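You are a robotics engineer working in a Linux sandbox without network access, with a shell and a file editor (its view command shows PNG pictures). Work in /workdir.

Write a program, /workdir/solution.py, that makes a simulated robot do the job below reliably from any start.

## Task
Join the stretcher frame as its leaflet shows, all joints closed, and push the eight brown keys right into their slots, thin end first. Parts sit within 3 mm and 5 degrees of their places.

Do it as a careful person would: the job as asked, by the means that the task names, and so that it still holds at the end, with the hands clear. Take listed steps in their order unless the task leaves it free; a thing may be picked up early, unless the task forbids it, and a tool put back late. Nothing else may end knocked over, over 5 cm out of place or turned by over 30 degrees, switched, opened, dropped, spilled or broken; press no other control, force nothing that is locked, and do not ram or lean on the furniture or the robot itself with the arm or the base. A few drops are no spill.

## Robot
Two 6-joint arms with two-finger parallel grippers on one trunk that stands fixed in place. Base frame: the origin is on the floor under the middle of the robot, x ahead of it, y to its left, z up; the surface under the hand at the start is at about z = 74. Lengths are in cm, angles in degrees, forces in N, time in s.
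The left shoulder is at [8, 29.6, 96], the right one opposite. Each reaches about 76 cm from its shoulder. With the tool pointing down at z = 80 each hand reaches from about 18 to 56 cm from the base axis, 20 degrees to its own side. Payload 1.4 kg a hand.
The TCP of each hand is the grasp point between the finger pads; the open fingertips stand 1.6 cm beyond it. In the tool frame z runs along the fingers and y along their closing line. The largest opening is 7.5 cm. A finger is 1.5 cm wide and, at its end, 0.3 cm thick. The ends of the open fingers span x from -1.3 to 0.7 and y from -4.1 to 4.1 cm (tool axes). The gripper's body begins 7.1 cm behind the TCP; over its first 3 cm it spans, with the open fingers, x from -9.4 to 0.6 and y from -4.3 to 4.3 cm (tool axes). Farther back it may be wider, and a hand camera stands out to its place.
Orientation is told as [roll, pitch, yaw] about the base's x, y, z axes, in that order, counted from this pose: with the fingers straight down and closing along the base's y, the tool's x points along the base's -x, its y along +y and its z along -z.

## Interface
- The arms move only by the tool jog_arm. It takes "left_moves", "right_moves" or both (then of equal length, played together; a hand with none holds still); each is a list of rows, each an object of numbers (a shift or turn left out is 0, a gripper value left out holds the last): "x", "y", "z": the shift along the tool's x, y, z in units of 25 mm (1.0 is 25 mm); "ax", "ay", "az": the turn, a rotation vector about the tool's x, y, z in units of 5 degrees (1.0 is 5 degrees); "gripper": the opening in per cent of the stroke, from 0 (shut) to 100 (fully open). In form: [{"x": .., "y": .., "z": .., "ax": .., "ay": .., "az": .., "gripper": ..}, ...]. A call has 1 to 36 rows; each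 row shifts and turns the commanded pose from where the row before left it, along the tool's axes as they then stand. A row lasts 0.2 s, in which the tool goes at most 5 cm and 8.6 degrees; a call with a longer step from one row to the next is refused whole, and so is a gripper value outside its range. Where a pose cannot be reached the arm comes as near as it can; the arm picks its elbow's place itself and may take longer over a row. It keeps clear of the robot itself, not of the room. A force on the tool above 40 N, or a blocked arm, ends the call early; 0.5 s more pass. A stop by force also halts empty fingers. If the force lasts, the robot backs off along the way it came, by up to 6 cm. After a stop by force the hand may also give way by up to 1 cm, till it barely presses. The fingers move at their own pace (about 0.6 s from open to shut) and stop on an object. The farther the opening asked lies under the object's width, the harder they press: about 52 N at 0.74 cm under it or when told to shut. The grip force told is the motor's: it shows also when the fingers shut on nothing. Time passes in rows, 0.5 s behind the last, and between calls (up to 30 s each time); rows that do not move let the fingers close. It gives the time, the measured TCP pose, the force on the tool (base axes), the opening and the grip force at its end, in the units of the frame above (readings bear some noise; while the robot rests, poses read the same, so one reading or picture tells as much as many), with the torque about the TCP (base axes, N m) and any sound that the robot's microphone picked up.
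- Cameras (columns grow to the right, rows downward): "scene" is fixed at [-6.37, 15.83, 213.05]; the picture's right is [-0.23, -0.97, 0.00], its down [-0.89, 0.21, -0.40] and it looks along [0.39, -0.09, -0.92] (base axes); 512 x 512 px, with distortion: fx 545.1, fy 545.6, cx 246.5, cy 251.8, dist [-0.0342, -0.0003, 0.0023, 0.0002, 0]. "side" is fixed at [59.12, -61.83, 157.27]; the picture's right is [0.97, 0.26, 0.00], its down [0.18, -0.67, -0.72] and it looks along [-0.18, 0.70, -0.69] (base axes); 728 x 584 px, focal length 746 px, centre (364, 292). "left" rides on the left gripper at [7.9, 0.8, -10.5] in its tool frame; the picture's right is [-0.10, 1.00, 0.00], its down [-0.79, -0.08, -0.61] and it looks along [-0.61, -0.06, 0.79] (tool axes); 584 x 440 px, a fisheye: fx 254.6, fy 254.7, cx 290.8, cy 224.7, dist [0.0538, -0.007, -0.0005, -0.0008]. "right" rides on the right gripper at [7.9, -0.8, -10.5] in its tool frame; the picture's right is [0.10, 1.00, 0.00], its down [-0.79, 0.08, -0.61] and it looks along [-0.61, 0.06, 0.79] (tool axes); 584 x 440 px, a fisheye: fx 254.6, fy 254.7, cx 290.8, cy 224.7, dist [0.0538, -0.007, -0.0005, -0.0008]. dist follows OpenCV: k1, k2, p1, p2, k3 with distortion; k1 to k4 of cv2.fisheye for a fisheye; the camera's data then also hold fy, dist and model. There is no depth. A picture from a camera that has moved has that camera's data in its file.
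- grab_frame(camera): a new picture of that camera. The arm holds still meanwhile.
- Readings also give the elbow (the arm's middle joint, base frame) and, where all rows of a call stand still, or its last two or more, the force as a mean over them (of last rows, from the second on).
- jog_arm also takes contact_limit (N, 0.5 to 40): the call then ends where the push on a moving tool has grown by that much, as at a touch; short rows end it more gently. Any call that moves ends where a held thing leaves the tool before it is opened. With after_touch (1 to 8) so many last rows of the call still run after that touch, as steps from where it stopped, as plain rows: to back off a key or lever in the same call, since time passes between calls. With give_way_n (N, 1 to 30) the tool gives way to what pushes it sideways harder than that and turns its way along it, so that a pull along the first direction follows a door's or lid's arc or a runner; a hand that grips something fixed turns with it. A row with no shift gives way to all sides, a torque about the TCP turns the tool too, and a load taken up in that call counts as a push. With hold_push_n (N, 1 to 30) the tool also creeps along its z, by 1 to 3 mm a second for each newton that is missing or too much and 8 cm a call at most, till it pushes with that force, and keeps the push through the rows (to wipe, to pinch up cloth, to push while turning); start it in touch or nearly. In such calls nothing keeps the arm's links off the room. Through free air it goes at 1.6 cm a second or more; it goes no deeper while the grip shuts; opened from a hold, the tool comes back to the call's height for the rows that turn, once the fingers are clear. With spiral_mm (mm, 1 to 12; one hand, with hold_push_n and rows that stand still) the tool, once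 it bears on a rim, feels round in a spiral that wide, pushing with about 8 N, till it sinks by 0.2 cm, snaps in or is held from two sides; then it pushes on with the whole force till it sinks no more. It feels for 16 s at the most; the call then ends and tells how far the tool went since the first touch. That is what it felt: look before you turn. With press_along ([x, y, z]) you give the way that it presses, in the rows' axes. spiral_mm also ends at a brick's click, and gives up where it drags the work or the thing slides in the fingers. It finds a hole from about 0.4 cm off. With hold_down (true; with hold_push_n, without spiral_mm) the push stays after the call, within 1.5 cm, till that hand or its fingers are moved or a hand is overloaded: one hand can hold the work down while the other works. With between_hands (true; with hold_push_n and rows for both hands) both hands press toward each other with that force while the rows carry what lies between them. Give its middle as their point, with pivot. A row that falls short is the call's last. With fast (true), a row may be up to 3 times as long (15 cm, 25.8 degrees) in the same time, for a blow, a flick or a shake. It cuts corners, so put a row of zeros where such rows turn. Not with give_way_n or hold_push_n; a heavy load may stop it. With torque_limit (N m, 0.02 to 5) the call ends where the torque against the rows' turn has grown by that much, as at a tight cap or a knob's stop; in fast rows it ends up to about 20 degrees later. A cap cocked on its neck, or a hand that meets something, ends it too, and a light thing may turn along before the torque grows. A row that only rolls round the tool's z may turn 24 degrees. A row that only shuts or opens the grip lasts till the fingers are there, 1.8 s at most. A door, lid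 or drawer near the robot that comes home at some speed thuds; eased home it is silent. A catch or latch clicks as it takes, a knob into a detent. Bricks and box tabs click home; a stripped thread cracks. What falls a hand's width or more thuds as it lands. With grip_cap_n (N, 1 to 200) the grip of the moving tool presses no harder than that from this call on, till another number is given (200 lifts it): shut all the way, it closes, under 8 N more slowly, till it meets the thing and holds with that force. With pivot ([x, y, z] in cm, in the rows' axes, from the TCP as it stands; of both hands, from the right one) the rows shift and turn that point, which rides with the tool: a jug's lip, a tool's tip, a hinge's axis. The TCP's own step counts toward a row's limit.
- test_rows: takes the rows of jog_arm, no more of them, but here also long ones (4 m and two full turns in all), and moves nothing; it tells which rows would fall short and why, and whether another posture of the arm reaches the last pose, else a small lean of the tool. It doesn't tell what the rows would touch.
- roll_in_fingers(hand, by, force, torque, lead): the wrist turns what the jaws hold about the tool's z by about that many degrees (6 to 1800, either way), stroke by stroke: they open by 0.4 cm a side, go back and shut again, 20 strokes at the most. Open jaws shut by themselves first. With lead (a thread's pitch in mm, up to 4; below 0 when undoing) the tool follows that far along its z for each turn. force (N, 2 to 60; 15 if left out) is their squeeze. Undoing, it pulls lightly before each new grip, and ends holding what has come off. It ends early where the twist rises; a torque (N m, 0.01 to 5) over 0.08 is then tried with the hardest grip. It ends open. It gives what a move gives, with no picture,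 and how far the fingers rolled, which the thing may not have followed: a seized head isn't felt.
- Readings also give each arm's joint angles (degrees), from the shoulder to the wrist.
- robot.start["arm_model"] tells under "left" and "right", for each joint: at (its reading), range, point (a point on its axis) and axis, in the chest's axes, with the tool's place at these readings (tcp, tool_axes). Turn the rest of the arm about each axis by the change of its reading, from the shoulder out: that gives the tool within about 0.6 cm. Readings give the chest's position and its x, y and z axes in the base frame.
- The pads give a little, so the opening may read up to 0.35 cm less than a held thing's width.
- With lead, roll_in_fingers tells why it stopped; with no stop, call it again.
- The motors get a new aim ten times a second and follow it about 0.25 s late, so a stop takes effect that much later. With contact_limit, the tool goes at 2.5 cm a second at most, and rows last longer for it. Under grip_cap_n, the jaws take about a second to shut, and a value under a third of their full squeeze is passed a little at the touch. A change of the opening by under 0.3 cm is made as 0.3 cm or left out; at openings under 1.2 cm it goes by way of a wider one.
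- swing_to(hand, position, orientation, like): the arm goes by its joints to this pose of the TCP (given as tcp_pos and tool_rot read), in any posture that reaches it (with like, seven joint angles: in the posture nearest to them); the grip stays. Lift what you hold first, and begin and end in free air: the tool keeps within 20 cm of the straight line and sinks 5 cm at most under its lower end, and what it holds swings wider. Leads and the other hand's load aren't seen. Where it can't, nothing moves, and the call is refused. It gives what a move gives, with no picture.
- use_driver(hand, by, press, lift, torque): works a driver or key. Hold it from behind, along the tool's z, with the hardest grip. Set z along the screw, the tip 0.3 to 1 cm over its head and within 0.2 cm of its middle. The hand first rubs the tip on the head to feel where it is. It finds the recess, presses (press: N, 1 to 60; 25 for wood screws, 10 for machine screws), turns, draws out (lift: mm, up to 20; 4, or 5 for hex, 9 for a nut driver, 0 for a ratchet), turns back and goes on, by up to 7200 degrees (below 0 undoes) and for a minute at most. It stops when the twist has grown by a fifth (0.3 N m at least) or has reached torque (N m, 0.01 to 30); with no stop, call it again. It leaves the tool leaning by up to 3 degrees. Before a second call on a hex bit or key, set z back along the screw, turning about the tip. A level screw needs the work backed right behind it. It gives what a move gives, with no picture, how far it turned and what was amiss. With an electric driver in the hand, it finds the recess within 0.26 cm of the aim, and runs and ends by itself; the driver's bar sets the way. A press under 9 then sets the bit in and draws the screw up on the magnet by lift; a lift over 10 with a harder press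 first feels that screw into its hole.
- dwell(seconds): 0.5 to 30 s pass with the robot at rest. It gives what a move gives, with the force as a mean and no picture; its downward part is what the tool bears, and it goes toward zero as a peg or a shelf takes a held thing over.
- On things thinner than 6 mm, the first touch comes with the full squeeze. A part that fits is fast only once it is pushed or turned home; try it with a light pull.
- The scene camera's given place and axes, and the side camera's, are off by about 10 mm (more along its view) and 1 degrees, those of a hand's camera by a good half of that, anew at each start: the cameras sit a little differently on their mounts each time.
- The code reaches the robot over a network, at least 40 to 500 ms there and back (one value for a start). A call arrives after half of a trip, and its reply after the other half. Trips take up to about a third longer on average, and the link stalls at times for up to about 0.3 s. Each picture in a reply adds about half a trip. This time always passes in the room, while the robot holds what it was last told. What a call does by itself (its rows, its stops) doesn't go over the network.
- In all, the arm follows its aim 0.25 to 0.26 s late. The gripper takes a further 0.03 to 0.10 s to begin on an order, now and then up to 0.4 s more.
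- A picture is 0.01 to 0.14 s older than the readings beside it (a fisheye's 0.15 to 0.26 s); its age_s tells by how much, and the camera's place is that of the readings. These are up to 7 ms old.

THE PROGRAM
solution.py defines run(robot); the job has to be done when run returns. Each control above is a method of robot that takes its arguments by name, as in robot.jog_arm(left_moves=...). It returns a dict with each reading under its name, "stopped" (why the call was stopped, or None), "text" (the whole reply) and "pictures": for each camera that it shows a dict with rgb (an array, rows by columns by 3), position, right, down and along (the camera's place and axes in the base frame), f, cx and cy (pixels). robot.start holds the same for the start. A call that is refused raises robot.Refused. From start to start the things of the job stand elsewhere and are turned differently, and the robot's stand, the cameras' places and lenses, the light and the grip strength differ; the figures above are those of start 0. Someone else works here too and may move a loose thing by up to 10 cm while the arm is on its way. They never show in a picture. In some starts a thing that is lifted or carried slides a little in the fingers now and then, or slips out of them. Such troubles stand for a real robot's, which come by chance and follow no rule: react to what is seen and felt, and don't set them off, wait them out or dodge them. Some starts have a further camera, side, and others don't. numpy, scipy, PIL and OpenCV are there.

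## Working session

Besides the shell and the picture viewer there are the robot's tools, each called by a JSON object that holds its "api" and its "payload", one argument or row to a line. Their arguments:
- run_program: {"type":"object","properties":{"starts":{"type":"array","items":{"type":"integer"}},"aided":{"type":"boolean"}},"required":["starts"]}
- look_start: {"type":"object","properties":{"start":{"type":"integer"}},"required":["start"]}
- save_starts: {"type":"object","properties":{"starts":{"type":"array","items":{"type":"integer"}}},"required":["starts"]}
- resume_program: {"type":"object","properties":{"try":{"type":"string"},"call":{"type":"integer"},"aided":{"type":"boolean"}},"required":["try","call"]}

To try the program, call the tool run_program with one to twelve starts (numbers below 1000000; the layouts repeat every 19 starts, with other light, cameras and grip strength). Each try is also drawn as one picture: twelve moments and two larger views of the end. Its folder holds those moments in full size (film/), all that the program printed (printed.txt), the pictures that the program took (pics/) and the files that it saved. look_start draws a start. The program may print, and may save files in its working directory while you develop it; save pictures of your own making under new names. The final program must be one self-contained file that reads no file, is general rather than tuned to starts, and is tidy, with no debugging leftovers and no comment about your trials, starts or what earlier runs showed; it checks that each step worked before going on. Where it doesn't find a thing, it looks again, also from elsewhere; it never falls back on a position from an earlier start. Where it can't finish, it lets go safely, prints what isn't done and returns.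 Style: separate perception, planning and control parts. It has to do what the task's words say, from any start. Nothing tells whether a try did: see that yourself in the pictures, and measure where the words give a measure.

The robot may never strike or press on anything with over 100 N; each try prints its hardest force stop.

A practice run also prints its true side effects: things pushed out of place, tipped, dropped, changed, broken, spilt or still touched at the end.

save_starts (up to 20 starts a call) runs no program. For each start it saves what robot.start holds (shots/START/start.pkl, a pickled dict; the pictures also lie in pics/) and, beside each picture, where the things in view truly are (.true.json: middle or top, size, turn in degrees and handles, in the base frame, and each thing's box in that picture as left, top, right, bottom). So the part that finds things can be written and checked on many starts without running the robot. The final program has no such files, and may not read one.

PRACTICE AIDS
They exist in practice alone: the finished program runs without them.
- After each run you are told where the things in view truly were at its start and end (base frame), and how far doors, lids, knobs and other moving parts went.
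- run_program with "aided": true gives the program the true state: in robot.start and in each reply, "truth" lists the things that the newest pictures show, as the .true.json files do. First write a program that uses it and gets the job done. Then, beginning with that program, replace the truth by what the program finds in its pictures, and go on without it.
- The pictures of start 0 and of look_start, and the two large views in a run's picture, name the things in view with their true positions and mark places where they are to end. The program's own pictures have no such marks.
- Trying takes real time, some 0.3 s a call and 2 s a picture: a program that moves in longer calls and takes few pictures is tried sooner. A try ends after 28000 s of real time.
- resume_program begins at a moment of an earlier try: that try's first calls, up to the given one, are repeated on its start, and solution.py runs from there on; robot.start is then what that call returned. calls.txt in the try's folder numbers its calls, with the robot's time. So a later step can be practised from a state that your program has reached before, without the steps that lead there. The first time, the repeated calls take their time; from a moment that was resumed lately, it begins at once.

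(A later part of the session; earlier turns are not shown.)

```bash
cd /workdir && cat src/65_frame.py src/70_arm.py; cat dev/f.sh; cat dev/harness.py
```

```text
ENTERED = TENON_LENGTH - 0.3        # a joint that is open less than this has its tenon in its mortise

Misfit = namedtuple("Misfit", "aside gap turn")


class Frame:
    """How far the frame is joined, judged from the believed poses."""

    def __init__(self, world):
        self.world, self.keys = world, world.keys
        self.closing, self.stamped = sorted(world.longs, key=lambda bar: bar.stamp)
        *shorts, brace = sorted(world.pieces, key=lambda piece: piece.shape.kind is BRACE)
        self.homes = {}
        for bars, choices in ((shorts, itertools.permutations(SHORT_HOMES)), ([brace], zip(BRACE_HOMES))):
            self.homes.update(zip(bars, min(choices, key=lambda homes: sum(map(self.distance, bars, homes)))))
        self.pieces = list(self.homes)
        self.homes[self.closing] = CLOSING_HOME
        self.slots = slots_of([self.stamped, self.closing], sorted(shorts, key=lambda bar: self.homes[bar][0, 3]))

    def distance(self, bar, home):
        step = difference(bar.pose, self.stamped.pose @ home)
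        return np.sqrt(norm(step[:2]) + 0.15 * abs(step[5]))

    def place_of(self, bar, gap):
        """A bar's pose this far from home."""
        return level(self.stamped.pose, BAR_Z) @ shifted(self.homes[bar], (0, gap, 0))

    def misfit(self, bar):
        return Misfit(*difference(inverse(self.stamped.pose) @ bar.pose, self.homes[bar])[[0, 1, 5]])

    def lined_up(self, bar, most_gap):
        aside, gap, turn = self.misfit(bar)
        return abs(aside) < 1.5 and -0.6 < gap < most_gap and abs(turn) < 8

    def gap_at(self, piece):
        """How far the joints at a piece's two ends are open together."""
        _, gap, turn = self.misfit(self.closing)
        return gap + np.radians(turn) * self.homes[piece][0, 3]

    def entered(self, bar):
        """Whether the tenons of all joints that this bar closes are in their mortises."""
        if bar is not self.closing:
            return self.lined_up(bar, ENTERED)
        return self.lined_up(bar, 2 * ENTERED) and all(
            self.entered(piece) and self.gap_at(piece) - self.misfit(piece).gap < ENTERED for piece in self.pieces)

    def tenons(self, piece):
        """How far a piece's tenons lie aside of their mortises: at the stamped bar and at the closing bar."""
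        aside, _, turn = self.misfit(piece)
        swing = np.radians(turn) * (SHORT_HALF + TENON_LENGTH)
        return aside + swing, aside - swing

    def astray(self):
        """The piece, if any, whose free tenon the closing bar would miss."""
        far = {piece: self.tenons(piece)[1] for piece in self.pieces}
        worst = max(far, key=lambda piece: abs(far[piece] - np.median([0, *far.values()])))
        if max(far.values()) - min(far.values()) > 0.22 or abs(far[worst]) > 0.45:
            return worst
        return next((piece for piece in self.pieces if self.misfit(piece).gap > 0.7), None)

    def keep_solid(self):
        """Parts can't lie in each other: moves the believed pieces to between the long bars."""
        for piece in filter(self.entered, self.pieces):
            room = self.gap_at(piece) if self.entered(self.closing) else np.inf
            now = self.misfit(piece).gap
            if not piece.holder:
                self.world.shift([piece], (np.clip(now, 0, max(room, 0)) - now) * self.stamped.pose[:3, 1])

    def mouth(self, bar):
        """The pose from which a bar is slid in: just before the joints that it closes, and in line with them."""
        if bar is not self.closing:
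            return self.place_of(bar, TENON_LENGTH + 0.35)
        far = [self.tenons(piece)[1] for piece in self.pieces]
        gap = TENON_LENGTH + 0.35 + max(self.misfit(piece).gap for piece in self.pieces)
        return shifted(self.place_of(bar, gap), (min(far) + max(far)) / 2 * self.stamped.pose[:3, 0])

    def off_line(self, bar):
        """How far a bar's side of the joints that it closes is off their line."""
        if bar is not self.closing:
            return self.tenons(bar)[0]
        return (bar.pose - self.mouth(bar))[:3, 3] @ self.stamped.pose[:3, 0]

    def widest_gap(self):
        return max(map(self.gap_at, self.pieces))

    def racking(self):
        """How far the closing bar lies aside of its place, judged by how the pieces lean."""
        weights = [self.world.deviation(piece)[5] ** -2 for piece in self.pieces]
        return -np.radians(np.average([self.misfit(piece).turn for piece in self.pieces], weights=weights)) * FRAME_DEPTH

    def openness(self):
        """How far the joined frame is from being shut and square."""
        return max(self.widest_gap(), abs(self.misfit(self.closing).aside))

    def link_pieces(self):
        """The pieces follow the long bars: lays the believed ones between the mortises."""
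        aside = self.misfit(self.closing).aside
        for piece in self.pieces:
            home = shifted(self.homes[piece], (aside / 2, np.clip(self.misfit(piece).gap, 0, max(self.gap_at(piece), 0)), 0))
            piece.pose = level(self.stamped.pose, BAR_Z) @ home @ flat(0, 0, 0, -np.degrees(aside / FRAME_DEPTH))
        self.world.carry()

    def key_in(self, slot):
        return next((key for key in self.keys if key.host is slot.bar and abs(slot.tip_of(key)[1]) < 2), None)

    def depths(self):
        """How deep each slot's key is in it."""
        return np.array([slot.tip_of(key)[0] if key else 0 for slot, key in zip(self.slots, map(self.key_in, self.slots))])

    def bars(self):
        """The bars that are in the frame."""
        return [self.stamped] + list(filter(self.entered, self.homes))


# ======================================================================================
# Control: one arm
# ======================================================================================

FULL_OPENING, FULL_FORCE = 7.5, 200.0
LEAST_ELBOW = 33.0


class Arm:
    """Moves one tool to true poses; it keeps track of the pose that the motors are told to hold."""

    def __init__(self, robot, world, name):
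        self.robot, self.world, self.name = robot, world, name
        self.model = world.hands[name]
        self.command = self.model.reading

    @property
    def tool(self):
        return self.model.tool

    @property
    def opening(self):
        return self.model.opening

    @property
    def lead(self):
        """How far the command lies from where the arm has got to."""
        return difference(self.command, self.model.reading)

    @property
    def load(self):
        return next((thing for thing in self.world.things if thing.holder is self.model), None)

    def send(self, rows, **options):
        """Plays rows; it is a setback if the arm stops early or falls short."""
        for first in range(0, len(rows), 36):
            try:
                reply = self.robot.jog_arm(**{self.name + "_moves": rows[first:first + 36]}, **options)
            except self.robot.Refused as refusal:
                self.command = self.model.reading
                raise Setback(f"a move was refused: {refusal}") from refusal
            self.world.read(reply)
            short = [key for key in reply if "out of reach" in key and any("az" in row for row in rows)]
            stopped = reply["stopped"] or next(iter(short), None)
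            if stopped:
                self.command = self.model.reading
                raise Setback(stopped)

    def play(self, commands, speed, turn, opening=None, **options):
        """Takes the command smoothly through a list of poses, at most speed cm and turn degrees a row."""
        knots = [self.command] + commands
        elbows = self.model.kinematics.solve(np.array(knots))[:, 2]
        if elbows[1:].min() < min(LEAST_ELBOW, elbows[0] - 0.5):
            raise Setback("the arm would be stretched")
        steps = [difference(b, a) for a, b in zip(knots, knots[1:])]
        marks = np.cumsum([0] + [max(norm(s[:3]) / speed, norm(s[3:]) / turn, 1e-6) for s in steps])
        count = int(np.ceil(marks[-1] + min(marks[-1], 3.0)))
        pace = np.minimum(np.minimum(np.arange(1, count + 1), np.arange(count, 0, -1)), 4.0)
        rows, last = [], self.command
        for mark in np.cumsum(pace) / pace.sum() * marks[-1]:
            k = min(np.searchsorted(marks, mark), len(steps)) - 1
            now = nudged(knots[k], steps[k] * (mark - marks[k]) / (marks[k + 1] - marks[k]))
            local = inverse(last) @ now
            values = np.r_[local[:3, 3] / 2.5, rot_vector(local[:3, :3]) / 5.0]
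            rows.append(dict(zip(("x", "y", "z", "ax", "ay", "az"), map(float, values))))
            last = now
        if opening is not None:
            rows[0]["gripper"], options["grip_cap_n"] = 100 * min(opening / FULL_OPENING, 1.0), FULL_FORCE
        self.command = commands[-1]
        self.send(rows, **options)

    def move(self, *tools, speed=3.0, turn=7.0, **options):
        """Goes through true tool poses in free air, on straight lines."""
        if norm(self.lead[:3]) > 0.6 or norm(self.lead[3:]) > 2.0:
            self.command = self.model.reading
        self.play([self.model.reading_for(tool) for tool in tools], speed, turn, **options)

    def nudge(self, step, speed=1.0, **options):
        """Shifts and turns the command by a step in the base frame."""
        self.play([nudged(self.command, np.r_[step, np.zeros(6 - len(step))])], speed, 3.0, **options)

    def steer(self, tool, speed=1.0, shift=0.06, turn=0.5, tries=3, **options):
        """Goes straight to a true pose close by, and works off what the joints' friction leaves.

        The wrist sticks in small turns, which would shift the tool; so these are left out.
        """
        wanted = self.model.reading_for(tool)
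        for share in [1.0] + [0.85] * (tries - 1):
            left = difference(wanted, self.model.reading)
            left[3:] *= norm(left[3:]) >= turn
            if norm(left[:3]) < shift and not left[3:].any():
                break
            self.nudge(share * left, speed, **options)

    def shove(self, step):
        """Shifts the tool over the bench against friction: the command goes ahead till the readings have followed."""
        end = self.model.reading[:3, 3] + step
        for _ in range(14):
            left = (end - self.model.reading[:3, 3]) * (1, 1, 0)
            if norm(left) < 0.06 or norm(self.lead[:3]) > 4:
                break
            self.nudge(unit(left) * min(norm(left) + 0.04, 0.5), 0.25)

    def press_to(self, floor, depth):
        """Tells the tool to be under a height as read; the depth holds at 40 cm from the base, nearer the arm is stiffer."""
        radius = norm(self.command[:2, 3] - self.model.kinematics.base[:2])
        self.nudge((floor - depth * min(radius / 40, 1) - self.command[2, 3]) * UP, 0.3)

    def relax(self):
        """Takes back most of the push with which the hand leans on something."""
        lead = self.lead[:3]
        if norm(lead) > 0.25:
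            self.nudge(-lead * (1 - 0.15 / norm(lead)))

    def wiggle(self, step, swing, strokes):
        """Shifts the command slowly while it swings up and down, the last time to the side that swing names."""
        swings = [swing * (-1) ** k for k in reversed(range(strokes))] + [0.0]
        self.play([shifted(self.command, step * k / len(swings) + swing * UP) for k, swing in enumerate(swings, 1)], 0.17, 3.0)

    def grip(self, opening, force=FULL_FORCE):
        """Sets the opening; with opening 0 it squeezes with that force. Gives the opening reached."""
        row = {"gripper": 100 * min(opening / FULL_OPENING, 1.0)}
        self.send([row] + [{"x": 0.0}] * (5 if force < FULL_FORCE else 1), grip_cap_n=force)
        return self.opening


#!/bin/bash
# f.sh run from to : compact log between call numbers
awk -v a=$2 -v b=${3:-99999} '{n=0} /^STEP|^SETBACK/{n=$2} /^    look/{n=$2} /^      #/{n=substr($1,2)} n{cur=n+0} cur>=a&&cur<=b' /workdir/runs/$1/log.txt | sed 's/ r0:[0-9/!]*//; s/ S \[\([0-9. -]*\) 7[0-9.]*|[^ ]* [^ ]* / S[\1 /; s/ t=[0-9.]* p=/ /; s/ g=[0-9.]* $//; s/ [a-zA-Z][0-9]*:[0-9/]*!\( \|$\)/ /g; s/ [a-zA-Z][0-9]*:[0-9/]*!\( \|$\)/ /g; s/^ *//; s/, /,/g' | cut -c1-${W:-190}
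# ---------------- development harness (not part of the final program) ----------------
import pickle,time,json,io,os,sys,traceback
np.set_printoptions(precision=2,suppress=True,linewidth=200)
LOG=open('log.txt','w',buffering=1)
def say(*a): print(*a,file=LOG)
def pp(p):
    e=Rotation.from_matrix(p[:3,:3]).as_euler('xyz',degrees=True);return f'[{p[0,3]:.2f} {p[1,3]:.2f} {p[2,3]:.2f}|{e[0]:.1f} {e[1]:.1f} {e[2]:.1f}]'
class Spy:
    def __init__(s,robot): s.robot=robot;s.n=0;s.start=robot.start;s.Refused=robot.Refused;s.last=robot.start;s.truth=None
    def __getattr__(s,name):
        f=getattr(s.robot,name)
        def g(**k):
            s.n+=1;r=f(**k);s.truth=r.get('truth') or s.truth
            if name=='jog_arm':
                s.last=r;h='left' if 'left_moves' in k else 'right'
                extra=[l for l in r['text'].split('\n') if l and not l.startswith(('left_','right_','chest','clock','left joints','right joints','stops so far','truth'))]
                say(f"      #{s.n} {h[0]} n={len(k[h+'_moves'])} t={r['clock']} p={r[h+'_tcp_pos']} r={r[h+'_tool_rot']} F={r[h+'_ft_force']} w={r[h+'_grip_width']} g={r[h+'_grip_force']}",'EVENT '+str(extra) if extra else '')
            return r
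        return g
R_LONG,R_SHORT,R_BRACE=ROLLED.values()
SHAPES=dict(LONG=LONG,SHORT=SHORT,BRACE=BRACE,KEY=KEY,RACK=RACK,R_LONG=R_LONG,R_SHORT=R_SHORT,R_BRACE=R_BRACE)
class _P(pickle.Pickler):
    def persistent_id(s,o):
        if isinstance(o,Spy): return ('robot',)
        if isinstance(o,Shape):
            for k,v in SHAPES.items():
                if v is o: return ('g',k)
        if isinstance(o,type) and globals().get(o.__name__) is o and o.__module__==World.__module__: return ('g',o.__name__)
class _U(pickle.Unpickler):
    def persistent_load(s,p): return s.robot if p[0]=='robot' else globals()[p[1]]
JOB=None;SPY=None
def nm(t):
    W=JOB.world
    return {LONG:'S' if t is max(W.longs,key=lambda b:b.stamp) else 'L',SHORT:'s',BRACE:'b',KEY:'k',RACK:'r'}[t.shape.kind]+str(W.all.index(t))+('R' if t.shape is not t.shape.kind else '')
def show(a):
    if isinstance(a,Thing): return nm(a)+(pp(a.pose) if a.pose is not None else '')
    if isinstance(a,Arm): return a.name
    if isinstance(a,Hold): z=a.tool[:3,2];return f'hold(at{a.tool[0,3]+1.6*z[0]:.1f} flip{int(a.tool[0,0]>0)} p{np.degrees(np.arcsin(z[0])):.0f} sk{a.skew})'
    if isinstance(a,(Grasp,Pull)): return a.name+' '+show(a.hold)+f' c{a.cost:.1f}'
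    if isinstance(a,Slot): return f'slot({nm(a.bar)},{a.at})'
    if isinstance(a,np.ndarray): return pp(a) if a.shape==(4,4) else str(a.mean(0)) if a.ndim==2 else str(a)
    if isinstance(a,(str,float,int)): return str(a)
    return ''
def truth_of(t):
    names={LONG:'stretcher bar',SHORT:'short',BRACE:'brace',KEY:'canvas key',RACK:'key rest'}
    c=[x for x in SPY.truth or [] if names[t.shape.kind] in x['name'] and (t.shape.kind is not LONG or 'short' not in x['name'])]
    if not c: return ''
    x=min(c,key=lambda x:norm(x['centre']-t.pose[:3,3]));return f" T{x['centre']} {x['yaw']}"
def dump(view,name):
    im=cv2.resize(view.rgb.astype(np.uint8)[...,::-1],None,fx=2,fy=2,interpolation=cv2.INTER_CUBIC)
    o=getattr(view,'outline',None)
    if o is not None and hasattr(o,'target'):
        for p,k in zip(o.target-o.error[:,None]*o.normals,o.good):
            cv2.circle(im,tuple(np.rint(((p+.5)*2-.5)*16).astype(int).tolist()),14,(255,0,0) if k else (0,0,255),-1,cv2.LINE_AA,4)
    os.makedirs('fit',exist_ok=True);cv2.imwrite(f'fit/{name}.jpg',im,[1,80])
def trace_calls(cls,names,indent):
    for name in names:
        def make(name,f):
            def g(self,*a,**k):
                say(indent+name,*filter(None,map(show,a)));return f(self,*a,**k)
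            return g
        setattr(cls,name,make(name,getattr(cls,name)))
trace_calls(Skills,'survey view take lay pull slide line_up ease straighten glide enter advance aim squeeze put_down press square_up drag tip_over'.split(),'  ')
trace_calls(Job,['bring','close_up'],' ')
_look=Eyes.look
def look(self,camera):
    t=time.process_time();v=_look(self,camera);W=self.world;dump(v,f'{SPY.n:03d}_{camera}')
    out=f'    look {SPY.n} {camera} {time.process_time()-t:.1f}s '+' '.join(f'{nm(t)}:{t.matched}/{t.shown}'+('' if t in v.seen else '!') for t in W.things if t.shown>5 and (t.shape is not KEY or t.holder or t.share<.6))
    out+=''.join(' LOST '+nm(t) for t in W.all if t.lost)
    F=JOB.frame
    for t in W.things:
        if t.holder:
            out+=f'\n      held {nm(t)} {pp(t.pose)} grip {pp(t.grip)}{truth_of(t)}'
            if F and t in F.homes and F.lined_up(t,7): out+=f' misfit {np.array(F.misfit(t))} off {F.off_line(t):.2f} S {pp(F.stamped.pose)}'
            if F and t.shape is LONG and F.entered(F.closing): out+=f' RACK {F.racking():.2f} gap {F.widest_gap():.2f}'
            if F and t.shape is KEY:
                s=min(F.slots,key=lambda s:norm(s.tip_of(t)))
                if norm(s.tip_of(t))<4: out+=f' tip {s.tip_of(t)} open {F.openness():.2f}'
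    say(out);return v
Eyes.look=look
_note=Job.note
def note(self,e):
    say('SETBACK',SPY.n,e,[f.name for f in traceback.extract_tb(e.__traceback__)][1:]);_note(self,e)
Job.note=note
def status():
    F=JOB.frame
    if not F: return ' '.join(f'{nm(t)}({t.pose[0,3]:.1f},{t.pose[1,3]:.1f},{yaw_of(t.pose):.0f})f{t.facing:.1f}' for t in JOB.world.longs+JOB.world.pieces if not t.lost)
    return ' '.join(f'{nm(b)}{np.array(F.misfit(b))}' for b in F.homes if F.lined_up(b,7))+' keys '+' '.join(f'{s.tip_of(F.key_in(s))[0]:.2f}' for s in F.slots if F.key_in(s))
_find=Job.find_parts
def find_parts(self):
    say(f'STEP {SPY.n} t={SPY.last["clock"]}',status());os.makedirs('ck',exist_ok=True)
    with open(f'ck/{SPY.n:04d}.pkl','wb') as f: _P(f).dump((SPY.n,self))
    if globals().get('STOP_AT') and SPY.n>STOP_AT: raise GiveUp('dev stop')
    return _find(self)
Job.find_parts=find_parts
def run(robot):
    global JOB,SPY
    SPY=Spy(robot);t=time.time()
    try:
        if globals().get('RESUME'):
            u=_U(open(RESUME,'rb'));u.robot=SPY;SPY.n,JOB=u.load()
        else: JOB=Job(SPY)
        JOB.run();say('END',SPY.n,status(),f'{time.time()-t:.0f}s cpu {time.process_time():.0f}')
        robot.grab_frame(camera='scene')
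    except Exception:
        say('CRASH',traceback.format_exc());print('CRASH')
```

```bash
cd /workdir && W=200 dev/f.sh 031_start9 290 470 | cut -c1-200
```

```text
#290 l n=1 [31.56,22.34,75.84] r=[-1.8,-2.1,-89.0] F=[-0.3,-0.9,-1.9] w=3.19
look 291 left 0.2s S1:135/135 L2:105/110 s3:29/29 b4:221/229 
held L2 [31.15 26.58 75.95|-0.3 -0.0 -90.5] grip [3.09 -0.02 0.34|-179.9 -0.0 179.7] T[32.0,25.3,75.9] 89.0 misfit [-0.01  2.59 -0.18] off 0.04 S[50.55 26.48 89.7]
#292 l n=3 [31.45,22.39,75.62] r=[-2.0,-2.0,-88.9] F=[-0.6,0.1,4.2] w=3.19
ease left
#293 l n=2 [31.39,22.43,75.55] r=[-1.9,-1.9,-89.0] F=[0.7,0.2,-0.2] w=3.58
#294 l n=3 [31.66,22.44,75.48] r=[-1.8,-1.9,-88.8] F=[-2.0,1.0,0.2] w=3.58
glide left 1.3000000000000003
#295 l n=3 [31.77,22.41,75.52] r=[-2.3,-1.6,-88.9] F=[0.0,-0.3,-0.5] w=3.58
#296 l n=3 [31.95,22.32,75.57] r=[-2.5,-1.5,-88.9] F=[-1.9,0.3,1.0] w=3.58
#297 l n=3 [32.19,22.33,75.53] r=[-2.6,-1.5,-88.8] F=[-2.2,0.7,0.9] w=3.58
#298 l n=3 [32.38,22.28,75.53] r=[-2.6,-1.5,-88.8] F=[-2.3,0.3,0.3] w=3.58
#299 l n=5 [32.98,22.31,75.61] r=[-2.5,-1.5,-88.8] F=[-2.3,-0.6,1.5] w=3.58
#300 l n=1 [32.99,22.32,75.56] r=[-2.5,-1.5,-88.8] F=[-2.5,1.4,1.4] w=3.58
#301 l n=2 [33.17,22.37,75.48] r=[-2.7,-1.5,-88.7] F=[-3.0,0.3,0.9] w=3.6
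look 302 left 0.2s S1:154/167 L2:118/124 s3:10/14 b4:201/221 
held L2 [32.44 26.59 75.70|-0.0 0.0 -88.0] grip [3.08 -0.31 0.27|-178.7 0.6 177.4] T[33.2,25.3,75.7] 92.0 misfit [0.05 1.44 2.48] off 0.04 S[50.68 26.41 89.6]
#303 l n=2 [33.12,22.28,75.41] r=[-2.2,-1.7,-89.0] F=[1.2,0.4,-1.6] w=3.58
#304 l n=1 [33.07,22.24,75.42] r=[-2.1,-1.7,-89.1] F=[0.8,-0.9,0.4] w=3.58
#305 l n=2 [33.01,22.26,75.43] r=[-2.0,-1.5,-88.3] F=[0.8,0.0,0.3] w=3.18
line_up left 75.59
#306 l n=5 [31.86,22.15,75.68] r=[-1.3,-1.9,-89.6] F=[1.1,-0.5,-2.4] w=3.18
#307 l n=1 [31.66,22.12,75.76] r=[-1.4,-1.9,-89.3] F=[0.0,0.1,-4.3] w=3.18
#308 l n=1 [31.53,22.19,75.78] r=[-1.3,-1.6,-89.0] F=[0.8,-1.0,-2.6] w=3.18
look 309 left 0.2s S1:137/148 L2:99/109 s3:29/32 b4:217/230 
held L2 [31.18 26.57 76.05|0.0 0.0 -90.7] grip [3.10 -0.01 0.19|180.0 0.5 180.0] T[31.9,25.2,76.0] 89.0 misfit [-0.01  2.68 -0.24] off 0.04 S[50.66 26.44 89.6]
#310 l n=4 [31.43,22.24,75.38] r=[-1.5,-1.4,-88.9] F=[-1.4,0.6,-0.6] w=3.18
ease left
#311 l n=2 [31.48,22.35,75.38] r=[-1.3,-1.4,-88.8] F=[0.2,-0.3,0.1] w=3.58
#312 l n=3 [31.7,22.31,75.39] r=[-1.3,-1.4,-88.7] F=[-1.6,0.3,0.8] w=3.58
glide left 1.3000000000000003
#313 l n=3 [31.75,22.27,75.46] r=[-1.5,-1.3,-88.7] F=[-1.1,1.0,0.3] w=3.58
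#314 l n=3 [31.96,22.29,75.4] r=[-1.7,-1.2,-88.5] F=[-2.0,0.3,0.1] w=3.58
#315 l n=3 [32.1,22.29,75.48] r=[-1.8,-1.2,-88.3] F=[-2.1,0.7,1.0] w=3.58
#316 l n=3 [32.28,22.26,75.46] r=[-1.8,-1.1,-88.2] F=[-2.4,0.8,0.9] w=3.58
#317 l n=3 [32.56,22.24,75.4] r=[-1.9,-1.1,-88.1] F=[-2.7,0.3,1.4] w=3.58
#318 l n=5 [33.15,22.13,75.42] r=[-1.8,-1.1,-88.0] F=[-1.4,0.9,0.8] w=3.58
look 319 left 0.2s S1:158/171 L2:119/127 s3:9/12 b4:205/221 
held L2 [32.43 26.42 75.70|0.0 0.0 -87.9] grip [3.13 -0.29 0.25|-179.6 1.0 178.1] T[33.2,25.2,75.7] 92.0 misfit [-0.11  1.49  2.61] off -0.08 S[50.72 26.38 89.5]
#320 l n=3 [33.1,22.11,75.37] r=[-1.6,-1.1,-88.3] F=[-1.3,0.9,0.7] w=3.58
#321 l n=1 [33.05,22.05,75.34] r=[-1.5,-1.1,-88.5] F=[0.9,-1.2,1.2] w=3.58
#322 l n=2 [32.93,22.1,75.35] r=[-1.4,-0.9,-88.0] F=[0.8,0.4,0.7] w=3.18
line_up left 75.59
#323 l n=5 [31.62,22.09,75.61] r=[-1.3,-1.4,-89.4] F=[1.2,0.0,-3.4] w=3.18
#324 l n=1 [31.57,22.07,75.64] r=[-1.2,-1.4,-89.1] F=[0.9,-0.8,-2.3] w=3.18
#325 l n=1 [31.62,22.04,75.82] r=[-1.0,-1.5,-89.1] F=[1.9,0.4,-2.9] w=3.18
look 326 left 0.2s S1:138/150 L2:106/109 s3:30/33 b4:208/223 
held L2 [31.30 26.46 76.13|0.4 -0.3 -90.7] grip [3.13 -0.01 0.16|180.0 1.0 180.0] T[32.1,25.3,76.1] 89.0 misfit [-0.11  2.6  -0.19] off -0.06 S[50.71 26.39 89.5]
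#327 l n=4 [31.56,22.13,75.41] r=[-1.1,-1.1,-89.2] F=[0.3,0.6,-0.9] w=3.18
ease left
#328 l n=2 [31.6,22.17,75.43] r=[-1.1,-1.2,-89.0] F=[-0.3,-1.0,0.6] w=3.58
#329 l n=3 [31.75,22.04,75.42] r=[-1.2,-1.0,-89.1] F=[-1.4,-0.2,0.2] w=3.58
glide left 1.3000000000000003
#330 l n=3 [31.84,22.08,75.37] r=[-1.5,-0.9,-88.9] F=[-1.2,1.6,0.5] w=3.58
#331 l n=3 [32.05,22.18,75.4] r=[-1.6,-0.8,-88.7] F=[-1.4,-0.2,0.8] w=3.58
#332 l n=3 [32.24,22.19,75.43] r=[-1.7,-0.8,-88.5] F=[-1.0,-0.3,1.2] w=3.58
#333 l n=3 [32.53,22.16,75.45] r=[-1.7,-0.8,-88.5] F=[-1.5,0.5,0.3] w=3.58
#334 l n=5 [33.12,22.23,75.4] r=[-1.7,-0.8,-88.5] F=[-2.0,0.3,0.6] w=3.58
#335 l n=1 [33.31,22.22,75.44] r=[-1.6,-0.8,-88.5] F=[-2.2,0.0,-0.4] w=3.58
look 336 left 0.2s S1:162/175 L2:120/128 s3:8/11 b4:202/218 
held L2 [32.60 26.55 75.70|0.0 0.0 -88.2] grip [3.17 -0.30 0.27|-179.8 1.3 177.9] T[33.3,25.3,75.7] 92.0 misfit [-0.02  1.29  2.37] off -0.01 S[50.70 26.40 89.5]
#337 l n=2 [33.23,22.12,75.35] r=[-1.4,-0.9,-88.7] F=[2.0,-2.2,2.4] w=3.58
#338 l n=1 [33.19,22.1,75.35] r=[-1.1,-0.9,-88.8] F=[1.2,-0.2,2.5] w=3.58
#339 l n=2 [33.1,22.1,75.35] r=[-1.3,-0.9,-88.2] F=[-0.7,1.0,0.9] w=3.18
line_up left 75.59
#340 l n=6 [31.62,21.99,75.55] r=[-1.2,-1.0,-89.6] F=[1.3,-0.2,-2.5] w=3.18
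#341 l n=1 [31.5,22.03,75.68] r=[-1.3,-0.9,-89.3] F=[0.8,-0.5,-1.9] w=3.18
#342 l n=1 [31.47,22.18,75.82] r=[-1.3,-1.0,-88.8] F=[2.1,-1.2,-2.9] w=3.18
look 343 left 0.2s S1:142/147 L2:106/112 s3:33/33 b4:223/240 
held L2 [31.12 26.56 76.11|0.1 0.1 -90.4] grip [3.17 -0.02 0.19|180.0 1.1 179.7] T[31.8,25.3,76.1] 89.0 misfit [-0.01  2.77  0.09] off 0.00 S[50.69 26.40 89.5]
#344 l n=4 [31.47,22.19,75.34] r=[-1.3,-0.8,-88.7] F=[-1.0,0.1,4.5] w=3.18
ease left
#345 l n=2 [31.53,22.27,75.34] r=[-1.5,-0.7,-88.7] F=[-1.7,-0.5,3.7] w=3.58
#346 l n=3 [31.68,22.3,75.41] r=[-1.6,-0.7,-88.6] F=[-1.3,0.6,0.2] w=3.58
glide left 1.3000000000000003
#347 l n=3 [31.8,22.27,75.38] r=[-1.9,-0.5,-88.5] F=[-0.4,-0.9,-0.7] w=3.58
#348 l n=3 [31.9,22.29,75.34] r=[-2.1,-0.4,-88.4] F=[-3.0,0.7,2.9] w=3.58
#349 l n=3 [32.0,22.28,75.35] r=[-2.2,-0.4,-88.3] F=[-2.8,-0.9,2.3] w=3.58
#350 l n=3 [32.21,22.23,75.43] r=[-2.3,-0.3,-88.3] F=[-1.8,0.3,0.9] w=3.58
#351 l n=3 [32.33,22.24,75.35] r=[-2.6,-0.1,-88.2] F=[-3.1,0.8,3.1] w=3.58
#352 l n=3 [32.38,22.25,75.37] r=[-3.2,-0.2,-88.0] F=[-4.7,-0.8,2.9] w=3.57
#353 l n=5 [32.55,22.26,75.4] r=[-3.9,-0.2,-87.8] F=[-5.2,-1.9,6.7] w=3.55
#354 l n=5 [33.05,22.26,75.44] r=[-4.4,-0.3,-87.8] F=[-3.9,-0.4,6.3] w=3.55
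#355 l n=2 [33.27,22.31,75.45] r=[-4.4,-0.3,-87.7] F=[-3.6,-0.3,2.7] w=3.58
look 356 left 0.2s S1:155/163 L2:112/115 s3:7/8 b4:203/223 
held L2 [32.58 26.63 75.70|-0.0 0.0 -88.1] grip [3.14 -0.26 0.30|-177.0 1.8 178.6] T[33.2,25.3,75.7] 92.0 misfit [0.   1.41 2.51] off -0.00 S[50.80 26.45 89.4]
SETBACK 356 a tenon does not go in ['<genexpr>','join','slide','g','slide']
put_down left
#357 l n=3 [33.1,22.24,75.35] r=[-1.6,-0.7,-88.4] F=[0.8,-1.4,4.1] w=3.58
#358 l n=2 [32.76,22.31,75.36] r=[-2.4,-0.3,-88.3] F=[-1.8,0.3,3.9] w=4.37
#359 l n=7 [33.09,22.08,79.93] r=[-1.5,-0.7,-88.4] F=[0.9,-0.2,-0.7] w=4.38
look 360 left 0.2s S1:195/196 L2:155/156 s3:20/22 b4:183/191 
STEP 360 t=594.2 s3[0.01 0.28 0.21] s5[0.02 0.09 0.27] b4[ 0.01  0.12 -0.06] L2[0.12 1.33 2.35] keys 
slide L2[32.47 26.73 75.70|-0.0 0.0 -88.0] left hold(at-3.1 flip1 p0 sk0) c0.2
take L2[32.47 26.73 75.70|-0.0 0.0 -88.0] left hold(at-3.1 flip1 p0 sk0)
#361 l n=30 [33.64,28.42,80.96] r=[-0.5,2.7,93.2] F=[0.0,0.1,-0.4] w=4.79
look 362 left 0.2s S1:184/189 L2:153/155 b4:161/167 s5:33/34 
#363 l n=3 [33.41,28.53,79.67] r=[0.3,2.8,93.8] F=[0.7,-0.2,0.7] w=4.79
#364 l n=1 [33.47,28.58,79.52] r=[0.3,2.8,93.8] F=[0.4,-0.8,0.6] w=4.79
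#365 l n=8 [33.45,28.6,75.93] r=[0.3,2.8,93.9] F=[0.6,0.4,1.1] w=4.79
#366 l n=2 [33.4,28.61,75.94] r=[0.5,2.8,93.9] F=[-0.9,-1.1,1.1] w=3.19
look 367 left 0.2s S1:167/178 L2:102/102 b4:190/203 s5:6/6 
held L2 [32.50 26.73 75.72|-0.1 -0.0 -88.1] grip [3.13 0.01 0.34|180.0 -0.1 0.2] T[33.3,25.3,75.7] 92.0 misfit [0.11 1.3  2.18] off 0.11 S[50.60 26.53 89.7]
line_up left 75.94
#368 l n=5 [32.32,28.5,76.01] r=[0.0,2.7,92.7] F=[1.0,-0.4,-3.0] w=3.19
#369 l n=2 [31.78,28.57,76.18] r=[0.2,2.5,91.3] F=[1.5,0.2,-3.4] w=3.19
#370 l n=1 [31.86,28.51,76.31] r=[0.5,2.4,91.2] F=[-0.9,-0.3,-1.8] w=3.19
look 371 left 0.2s S1:158/161 L2:103/112 b4:209/215 s5:8/8 
held L2 [30.85 26.80 76.07|-0.3 0.3 -90.5] grip [3.13 0.01 0.34|179.9 -0.1 0.1] T[31.7,25.4,76.0] 89.0 misfit [ 0.19  2.94 -0.23] off 0.19 S[50.59 26.52 89.7]
#372 l n=1 [31.87,28.46,76.27] r=[0.4,2.4,91.5] F=[-0.1,1.3,-1.6] w=3.19
#373 l n=1 [31.86,28.34,76.2] r=[0.6,2.4,91.5] F=[-1.3,0.4,-1.8] w=3.19
#374 l n=1 [31.97,28.33,76.16] r=[0.4,2.7,91.6] F=[-1.0,-0.8,-2.2] w=3.19
look 375 left 0.3s S1:155/160 L2:107/112 b4:200/211 s5:8/8 
held L2 [30.95 26.56 75.94|-0.2 0.1 -90.3] grip [3.12 0.01 0.34|179.9 -0.1 0.1] T[31.7,25.1,75.9] 89.0 misfit [-0.05  2.85 -0.03] off -0.04 S[50.60 26.52 89.7]
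#376 l n=4 [31.99,28.31,75.89] r=[0.4,2.9,91.6] F=[-1.7,0.8,8.6] w=3.19
ease left
#377 l n=2 [32.03,28.25,75.74] r=[0.2,2.9,91.5] F=[0.3,0.3,1.0] w=3.58
#378 l n=3 [32.2,28.22,75.73] r=[0.2,2.9,91.5] F=[-0.8,-0.4,0.0] w=3.58
glide left 1.3000000000000003
#379 l n=3 [32.24,28.25,75.73] r=[0.7,3.0,91.5] F=[-1.7,0.0,0.0] w=3.58
#380 l n=3 [32.29,28.23,75.74] r=[1.3,3.0,91.5] F=[-2.0,0.6,2.9] w=3.58
#381 l n=3 [32.33,28.26,75.76] r=[1.9,3.1,91.5] F=[-3.1,0.4,2.7] w=3.57
#382 l n=3 [32.35,28.3,75.77] r=[2.3,3.2,91.5] F=[-2.8,-0.4,2.6] w=3.57
#383 l n=3 [32.39,28.23,75.8] r=[2.8,3.3,91.3] F=[-4.4,1.7,6.5] w=3.55
#384 l n=3 [32.42,28.26,75.82] r=[3.3,3.3,91.4] F=[-5.0,0.4,5.4] w=3.55
#385 l n=3 [32.43,28.31,75.83] r=[3.7,3.4,91.3] F=[-5.2,0.2,5.8] w=3.55
#386 l n=3 [32.47,28.31,75.85] r=[4.3,3.5,91.2] F=[-5.0,1.1,5.9] w=3.55
#387 l n=3 [32.51,28.37,75.87] r=[4.6,3.6,91.2] F=[-5.8,0.0,5.1] w=3.55
#388 l n=3 [32.56,28.28,75.86] r=[5.3,3.7,91.0] F=[-6.1,0.7,8.1] w=3.54
look 389 left 0.2s S1:158/158 L2:114/118 b4:218/222 
held L2 [31.41 26.57 75.70|-0.0 -0.0 -90.7] grip [3.13 0.11 0.36|-175.0 -1.1 -0.1] T[32.1,25.1,75.7] 89.0 misfit [-0.09  2.63 -0.68] off -0.03 S[50.84 26.66 90.0]
#390 l n=3 [32.54,28.3,75.88] r=[4.9,3.7,91.0] F=[-2.5,0.6,6.8] w=3.54
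#391 l n=4 [32.35,28.33,75.79] r=[1.8,3.4,90.9] F=[-0.6,0.1,2.4] w=3.57
#392 l n=2 [32.42,28.36,75.78] r=[1.7,3.5,91.0] F=[-1.2,-0.1,2.7] w=3.19
line_up left 75.94
#393 l n=2 [32.5,28.48,75.99] r=[-1.1,3.3,91.6] F=[2.3,-0.5,-3.4] w=3.19
#394 l n=2 [32.43,28.61,76.19] r=[-0.2,3.3,91.9] F=[-0.8,0.0,-1.6] w=3.19
#395 l n=1 [32.29,28.5,76.17] r=[0.0,3.7,92.0] F=[0.0,-0.2,-1.9] w=3.19
look 396 left 0.3s S1:160/166 L2:106/113 b4:188/201 s5:7/7 
held L2 [31.32 26.64 76.11|1.0 -0.4 -89.8] grip [3.12 0.01 0.23|-179.4 -0.6 -0.0] T[32.1,25.2,76.1] 90.0 misfit [-0.04  2.66  0.36] off 0.00 S[50.78 26.64 89.9]
#397 l n=5 [32.2,28.46,75.77] r=[0.2,3.9,92.0] F=[-1.2,1.1,8.5] w=3.19
ease left
#398 l n=2 [32.28,28.37,75.72] r=[0.2,4.0,91.9] F=[-1.3,0.3,4.0] w=3.58
#399 l n=3 [32.32,28.37,75.71] r=[0.7,4.2,92.0] F=[-2.7,1.4,6.7] w=3.57
glide left 1.3000000000000003
#400 l n=3 [32.37,28.36,75.72] r=[1.2,4.3,92.1] F=[-2.8,0.2,8.0] w=3.57
#401 l n=3 [32.4,28.38,75.75] r=[1.7,4.5,92.1] F=[-3.8,0.6,6.6] w=3.55
#402 l n=3 [32.42,28.44,75.77] r=[2.1,4.6,92.1] F=[-3.5,0.7,5.8] w=3.55
#403 l n=3 [32.45,28.4,75.79] r=[2.5,4.7,92.0] F=[-4.7,0.0,6.3] w=3.55
#404 l n=3 [32.47,28.43,75.8] r=[2.8,4.8,92.1] F=[-2.9,1.1,8.3] w=3.55
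#405 l n=3 [32.52,28.44,75.83] r=[3.2,5.0,92.1] F=[-4.1,1.3,9.1] w=3.55
#406 l n=3 [32.56,28.44,75.85] r=[3.9,5.1,92.1] F=[-6.3,1.5,9.4] w=3.55
#407 l n=3 [32.57,28.46,75.85] r=[4.3,5.2,92.1] F=[-5.5,1.0,8.1] w=3.55
#408 l n=3 [32.6,28.45,75.85] r=[5.0,5.4,92.0] F=[-5.5,1.7,11.6] w=3.54
#409 l n=3 [32.65,28.47,75.91] r=[5.3,5.5,92.0] F=[-7.2,0.2,6.8] w=3.54
look 410 left 0.2s S1:155/167 L2:106/112 b4:205/221 s5:5/7 
held L2 [31.51 26.55 75.70|-0.0 -0.0 -90.1] grip [3.17 0.11 0.48|-175.1 -2.9 -0.1] T[32.2,25.2,75.7] 90.0 misfit [-0.12  2.55  0.18] off -0.06 S[50.86 26.56 89.7]
#411 l n=2 [32.62,28.46,75.89] r=[5.0,5.5,91.9] F=[-3.5,1.8,11.6] w=3.52
#412 l n=4 [32.42,28.41,75.79] r=[1.5,5.1,91.8] F=[-0.9,1.6,6.3] w=3.57
#413 l n=2 [32.5,28.42,75.8] r=[1.2,5.1,91.8] F=[-1.0,1.9,5.3] w=3.19
line_up left 75.94
#414 l n=2 [32.59,28.55,75.95] r=[-0.2,4.9,91.7] F=[0.5,-0.9,-2.1] w=3.19
#415 l n=2 [32.43,28.8,76.14] r=[-0.5,4.9,91.9] F=[0.3,0.5,-2.5] w=3.19
#416 l n=1 [32.37,28.67,76.25] r=[-0.3,5.3,91.6] F=[1.6,0.3,-3.2] w=3.19
look 417 left 0.2s S1:165/171 L2:106/114 b4:191/200 s5:7/7 
held L2 [31.34 26.72 76.14|0.9 -0.4 -90.3] grip [3.16 0.03 0.31|-179.7 -2.2 0.3] T[32.1,25.4,76.1] 89.0 misfit [ 0.05  2.64 -0.09] off 0.09 S[50.78 26.59 89.8]
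#418 l n=2 [32.06,28.46,76.14] r=[0.6,5.4,91.5] F=[0.1,1.1,-1.3] w=3.19
#419 l n=1 [32.15,28.53,76.17] r=[0.8,5.2,91.6] F=[-1.8,0.0,-1.0] w=3.19
#420 l n=1 [32.15,28.53,76.17] r=[0.8,5.2,91.6] F=[-0.1,-0.2,-1.1] w=3.19
look 421 left 0.2s S1:158/165 L2:118/122 b4:198/207 s5:8/8 
held L2 [31.15 26.64 76.11|-0.1 -0.4 -90.4] grip [3.16 0.03 0.30|-179.7 -2.1 0.3] T[31.9,25.3,76.1] 89.0 misfit [-0.03  2.8  -0.18] off -0.01 S[50.75 26.61 89.8]
#422 l n=5 [32.1,28.56,75.76] r=[1.0,5.3,91.6] F=[-1.1,0.6,5.8] w=3.19
ease left
#423 l n=2 [31.91,28.48,75.79] r=[1.1,5.4,91.6] F=[-0.1,0.8,5.8] w=3.58
#424 l n=3 [31.93,28.45,75.77] r=[1.4,5.4,91.6] F=[-3.4,1.0,10.0] w=3.57
glide left 1.3000000000000003
#425 l n=3 [31.97,28.46,75.77] r=[2.2,5.7,91.6] F=[-3.4,2.2,11.5] w=3.55
#426 l n=3 [32.0,28.47,75.8] r=[2.6,5.8,91.7] F=[-4.0,2.3,11.1] w=3.55
#427 l n=3 [32.02,28.45,75.79] r=[3.1,5.9,91.7] F=[-4.9,4.1,13.7] w=3.55
#428 l n=3 [32.08,28.48,75.86] r=[3.7,5.9,91.7] F=[-4.4,1.2,8.9] w=3.55
#429 l n=3 [32.11,28.47,75.87] r=[4.2,5.9,91.5] F=[-4.1,1.6,9.9] w=3.55
#430 l n=3 [32.13,28.48,75.87] r=[4.7,6.0,91.6] F=[-4.9,3.4,12.9] w=3.54
#431 l n=3 [32.16,28.5,75.89] r=[5.2,6.1,91.6] F=[-4.6,2.1,10.9] w=3.54
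#432 l n=3 [32.19,28.52,75.91] r=[5.6,6.2,91.5] F=[-5.7,1.1,10.6] w=3.52
#433 l n=3 [32.24,28.53,75.95] r=[6.2,6.3,91.6] F=[-6.2,1.1,8.9] w=3.52
#434 l n=3 [32.27,28.54,75.95] r=[6.7,6.4,91.4] F=[-6.2,1.8,12.7] w=3.52
look 435 left 0.2s S1:150/162 L2:114/121 b4:224/241 
held L2 [31.21 26.60 75.70|-0.0 -0.0 -90.5] grip [3.15 -0.01 0.56|-173.7 -3.8 -0.5] T[31.8,25.3,75.7] 89.0 misfit [ 0.02  2.84 -0.15] off 0.03 S[50.84 26.46 89.6]
#436 l n=2 [32.23,28.55,75.95] r=[6.3,6.5,91.4] F=[-3.7,3.0,11.1] w=3.52
#437 l n=4 [32.0,28.53,75.85] r=[2.3,5.9,91.3] F=[-0.7,0.6,5.3] w=3.57
#438 l n=2 [32.14,28.51,75.84] r=[1.9,5.9,91.2] F=[-0.2,1.4,5.7] w=3.19
line_up left 75.94
#439 l n=2 [32.53,28.72,75.97] r=[-0.5,5.9,91.6] F=[0.8,1.1,-2.1] w=3.19
#440 l n=2 [32.43,28.6,76.27] r=[-0.2,5.9,91.6] F=[0.1,1.1,-2.5] w=3.19
#441 l n=1 [32.22,28.54,76.32] r=[0.3,6.4,91.7] F=[-0.1,-0.5,-1.7] w=3.19
look 442 left 0.3s S1:167/174 L2:105/115 b4:194/203 s5:7/7 
held L2 [31.24 26.55 76.20|0.6 -0.3 -90.1] grip [3.14 0.01 0.41|-179.5 -3.4 0.0] T[32.0,25.2,76.1] 90.0 misfit [-0.05  2.7   0.2 ] off -0.06 S[50.74 26.49 89.7]
#443 l n=6 [32.18,28.41,75.8] r=[0.6,7.2,91.5] F=[-1.1,2.5,15.4] w=3.19
#444 l n=2 [32.24,28.45,76.01] r=[0.3,7.1,91.5] F=[1.2,0.3,-2.2] w=3.18
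#445 l n=2 [32.19,28.72,76.13] r=[0.2,7.0,91.8] F=[1.8,0.0,-2.3] w=3.18
#446 l n=1 [32.03,28.74,76.17] r=[0.4,6.8,91.6] F=[0.1,0.1,-1.7] w=3.18
#447 l n=1 [32.1,28.81,76.17] r=[0.6,6.9,91.2] F=[0.3,0.5,-2.0] w=3.18
look 448 left 0.2s S1:165/172 L2:113/124 b4:205/214 s5:8/8 
held L2 [31.09 26.83 76.05|0.0 0.2 -90.7] grip [3.14 0.00 0.44|-179.7 -4.5 0.0] T[31.9,25.5,76.0] 89.0 misfit [ 0.25  2.84 -0.34] off 0.23 S[50.73 26.47 89.7]
#449 l n=1 [31.93,28.8,76.06] r=[0.9,7.0,91.5] F=[-0.4,0.1,-2.6] w=3.18
#450 l n=1 [31.99,28.64,76.1] r=[1.0,7.0,91.6] F=[-0.8,-1.1,-1.0] w=3.18
#451 l n=1 [31.94,28.73,76.08] r=[0.9,7.1,91.8] F=[1.5,-0.5,-2.9] w=3.18
look 452 left 0.2s S1:161/168 L2:102/108 b4:208/226 s5:10/10 
held L2 [30.94 26.76 75.94|-0.3 0.2 -90.2] grip [3.14 -0.00 0.44|-179.7 -4.6 0.1] T[31.7,25.4,75.9] 90.0 misfit [0.17 2.99 0.11] off 0.16 S[50.73 26.48 89.7]
#453 l n=5 [31.96,28.57,75.77] r=[0.9,7.7,91.5] F=[-2.8,2.7,16.1] w=3.19
ease left
#454 l n=2 [31.96,28.55,75.75] r=[0.9,8.0,91.6] F=[-2.7,4.8,15.0] w=3.55
#455 l n=3 [31.99,28.53,75.75] r=[1.1,8.0,91.6] F=[-3.2,5.6,17.3] w=3.55
glide left 1.3000000000000003
#456 l n=3 [32.01,28.53,75.81] r=[1.9,8.0,91.6] F=[-3.2,5.1,16.6] w=3.55
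#457 l n=3 [32.05,28.53,75.83] r=[2.5,8.0,91.7] F=[-4.2,5.8,16.6] w=3.54
#458 l n=3 [32.08,28.51,75.84] r=[3.0,8.0,91.7] F=[-5.4,5.7,16.0] w=3.54
#459 l n=3 [32.12,28.5,75.87] r=[3.6,8.1,91.8] F=[-5.3,4.5,15.3] w=3.54
#460 l n=3 [32.13,28.5,75.86] r=[4.0,8.1,91.8] F=[-6.0,7.1,18.3] w=3.52
#461 l n=3 [32.18,28.51,75.9] r=[4.6,8.1,91.8] F=[-5.9,6.0,18.0] w=3.52
#462 l n=3 [32.21,28.53,75.92] r=[5.1,8.2,91.8] F=[-5.5,5.8,17.1] w=3.52
#463 l n=3 [32.24,28.51,75.94] r=[5.7,8.2,91.8] F=[-6.5,4.6,16.7] w=3.52
#464 l n=3 [32.26,28.5,75.95] r=[6.0,8.2,91.8] F=[-6.3,5.0,16.6] w=3.52
#465 l n=3 [32.29,28.5,75.96] r=[6.6,8.3,91.8] F=[-7.5,6.9,19.3] w=3.52
look 466 left 0.2s S1:153/165 L2:117/122 b4:222/241 s5:7/7 
held L2 [31.18 26.55 75.70|0.0 -0.0 -90.5] grip [3.21 0.04 0.66|-173.8 -5.8 -0.2] T[31.9,25.3,75.7] 89.0 misfit [ 0.09  2.8  -0.23] off 0.05 S[50.78 26.38 89.8]
SETBACK 466 a tenon does not go in ['<genexpr>','join','slide','g','slide']
put_down left
#467 l n=5 [32.06,28.5,75.82] r=[2.5,7.8,91.3] F=[-2.3,5.7,16.4] w=3.55
#468 l n=2 [31.72,28.54,75.88] r=[3.3,8.0,91.5] F=[-3.4,5.4,15.0] w=4.3
#469 l n=7 [32.71,28.96,80.29] r=[0.9,7.8,91.8] F=[-0.6,-0.8,-0.7] w=4.35
look 470 left 0.2s S1:192/198 L2:167/168 b4:193/206 s5:15/17 
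STEP 470 t=742.3 s3[-0.   0.3 -0. ] s5[-0.02 -0.04 -0.15] b4[ 0.05  0.1  -0.53] L2[-0.05  2.72 -0.14] keys 
slide L2[31.06 26.50 75.70|0.0 -0.0 -90.3] left hold(at-4.4 flip0 p12 sk0) c0.8
take L2[31.06 26.50 75.70|0.0 -0.0 -90.3] left hold(at-4.4 flip0 p12 sk0)
```

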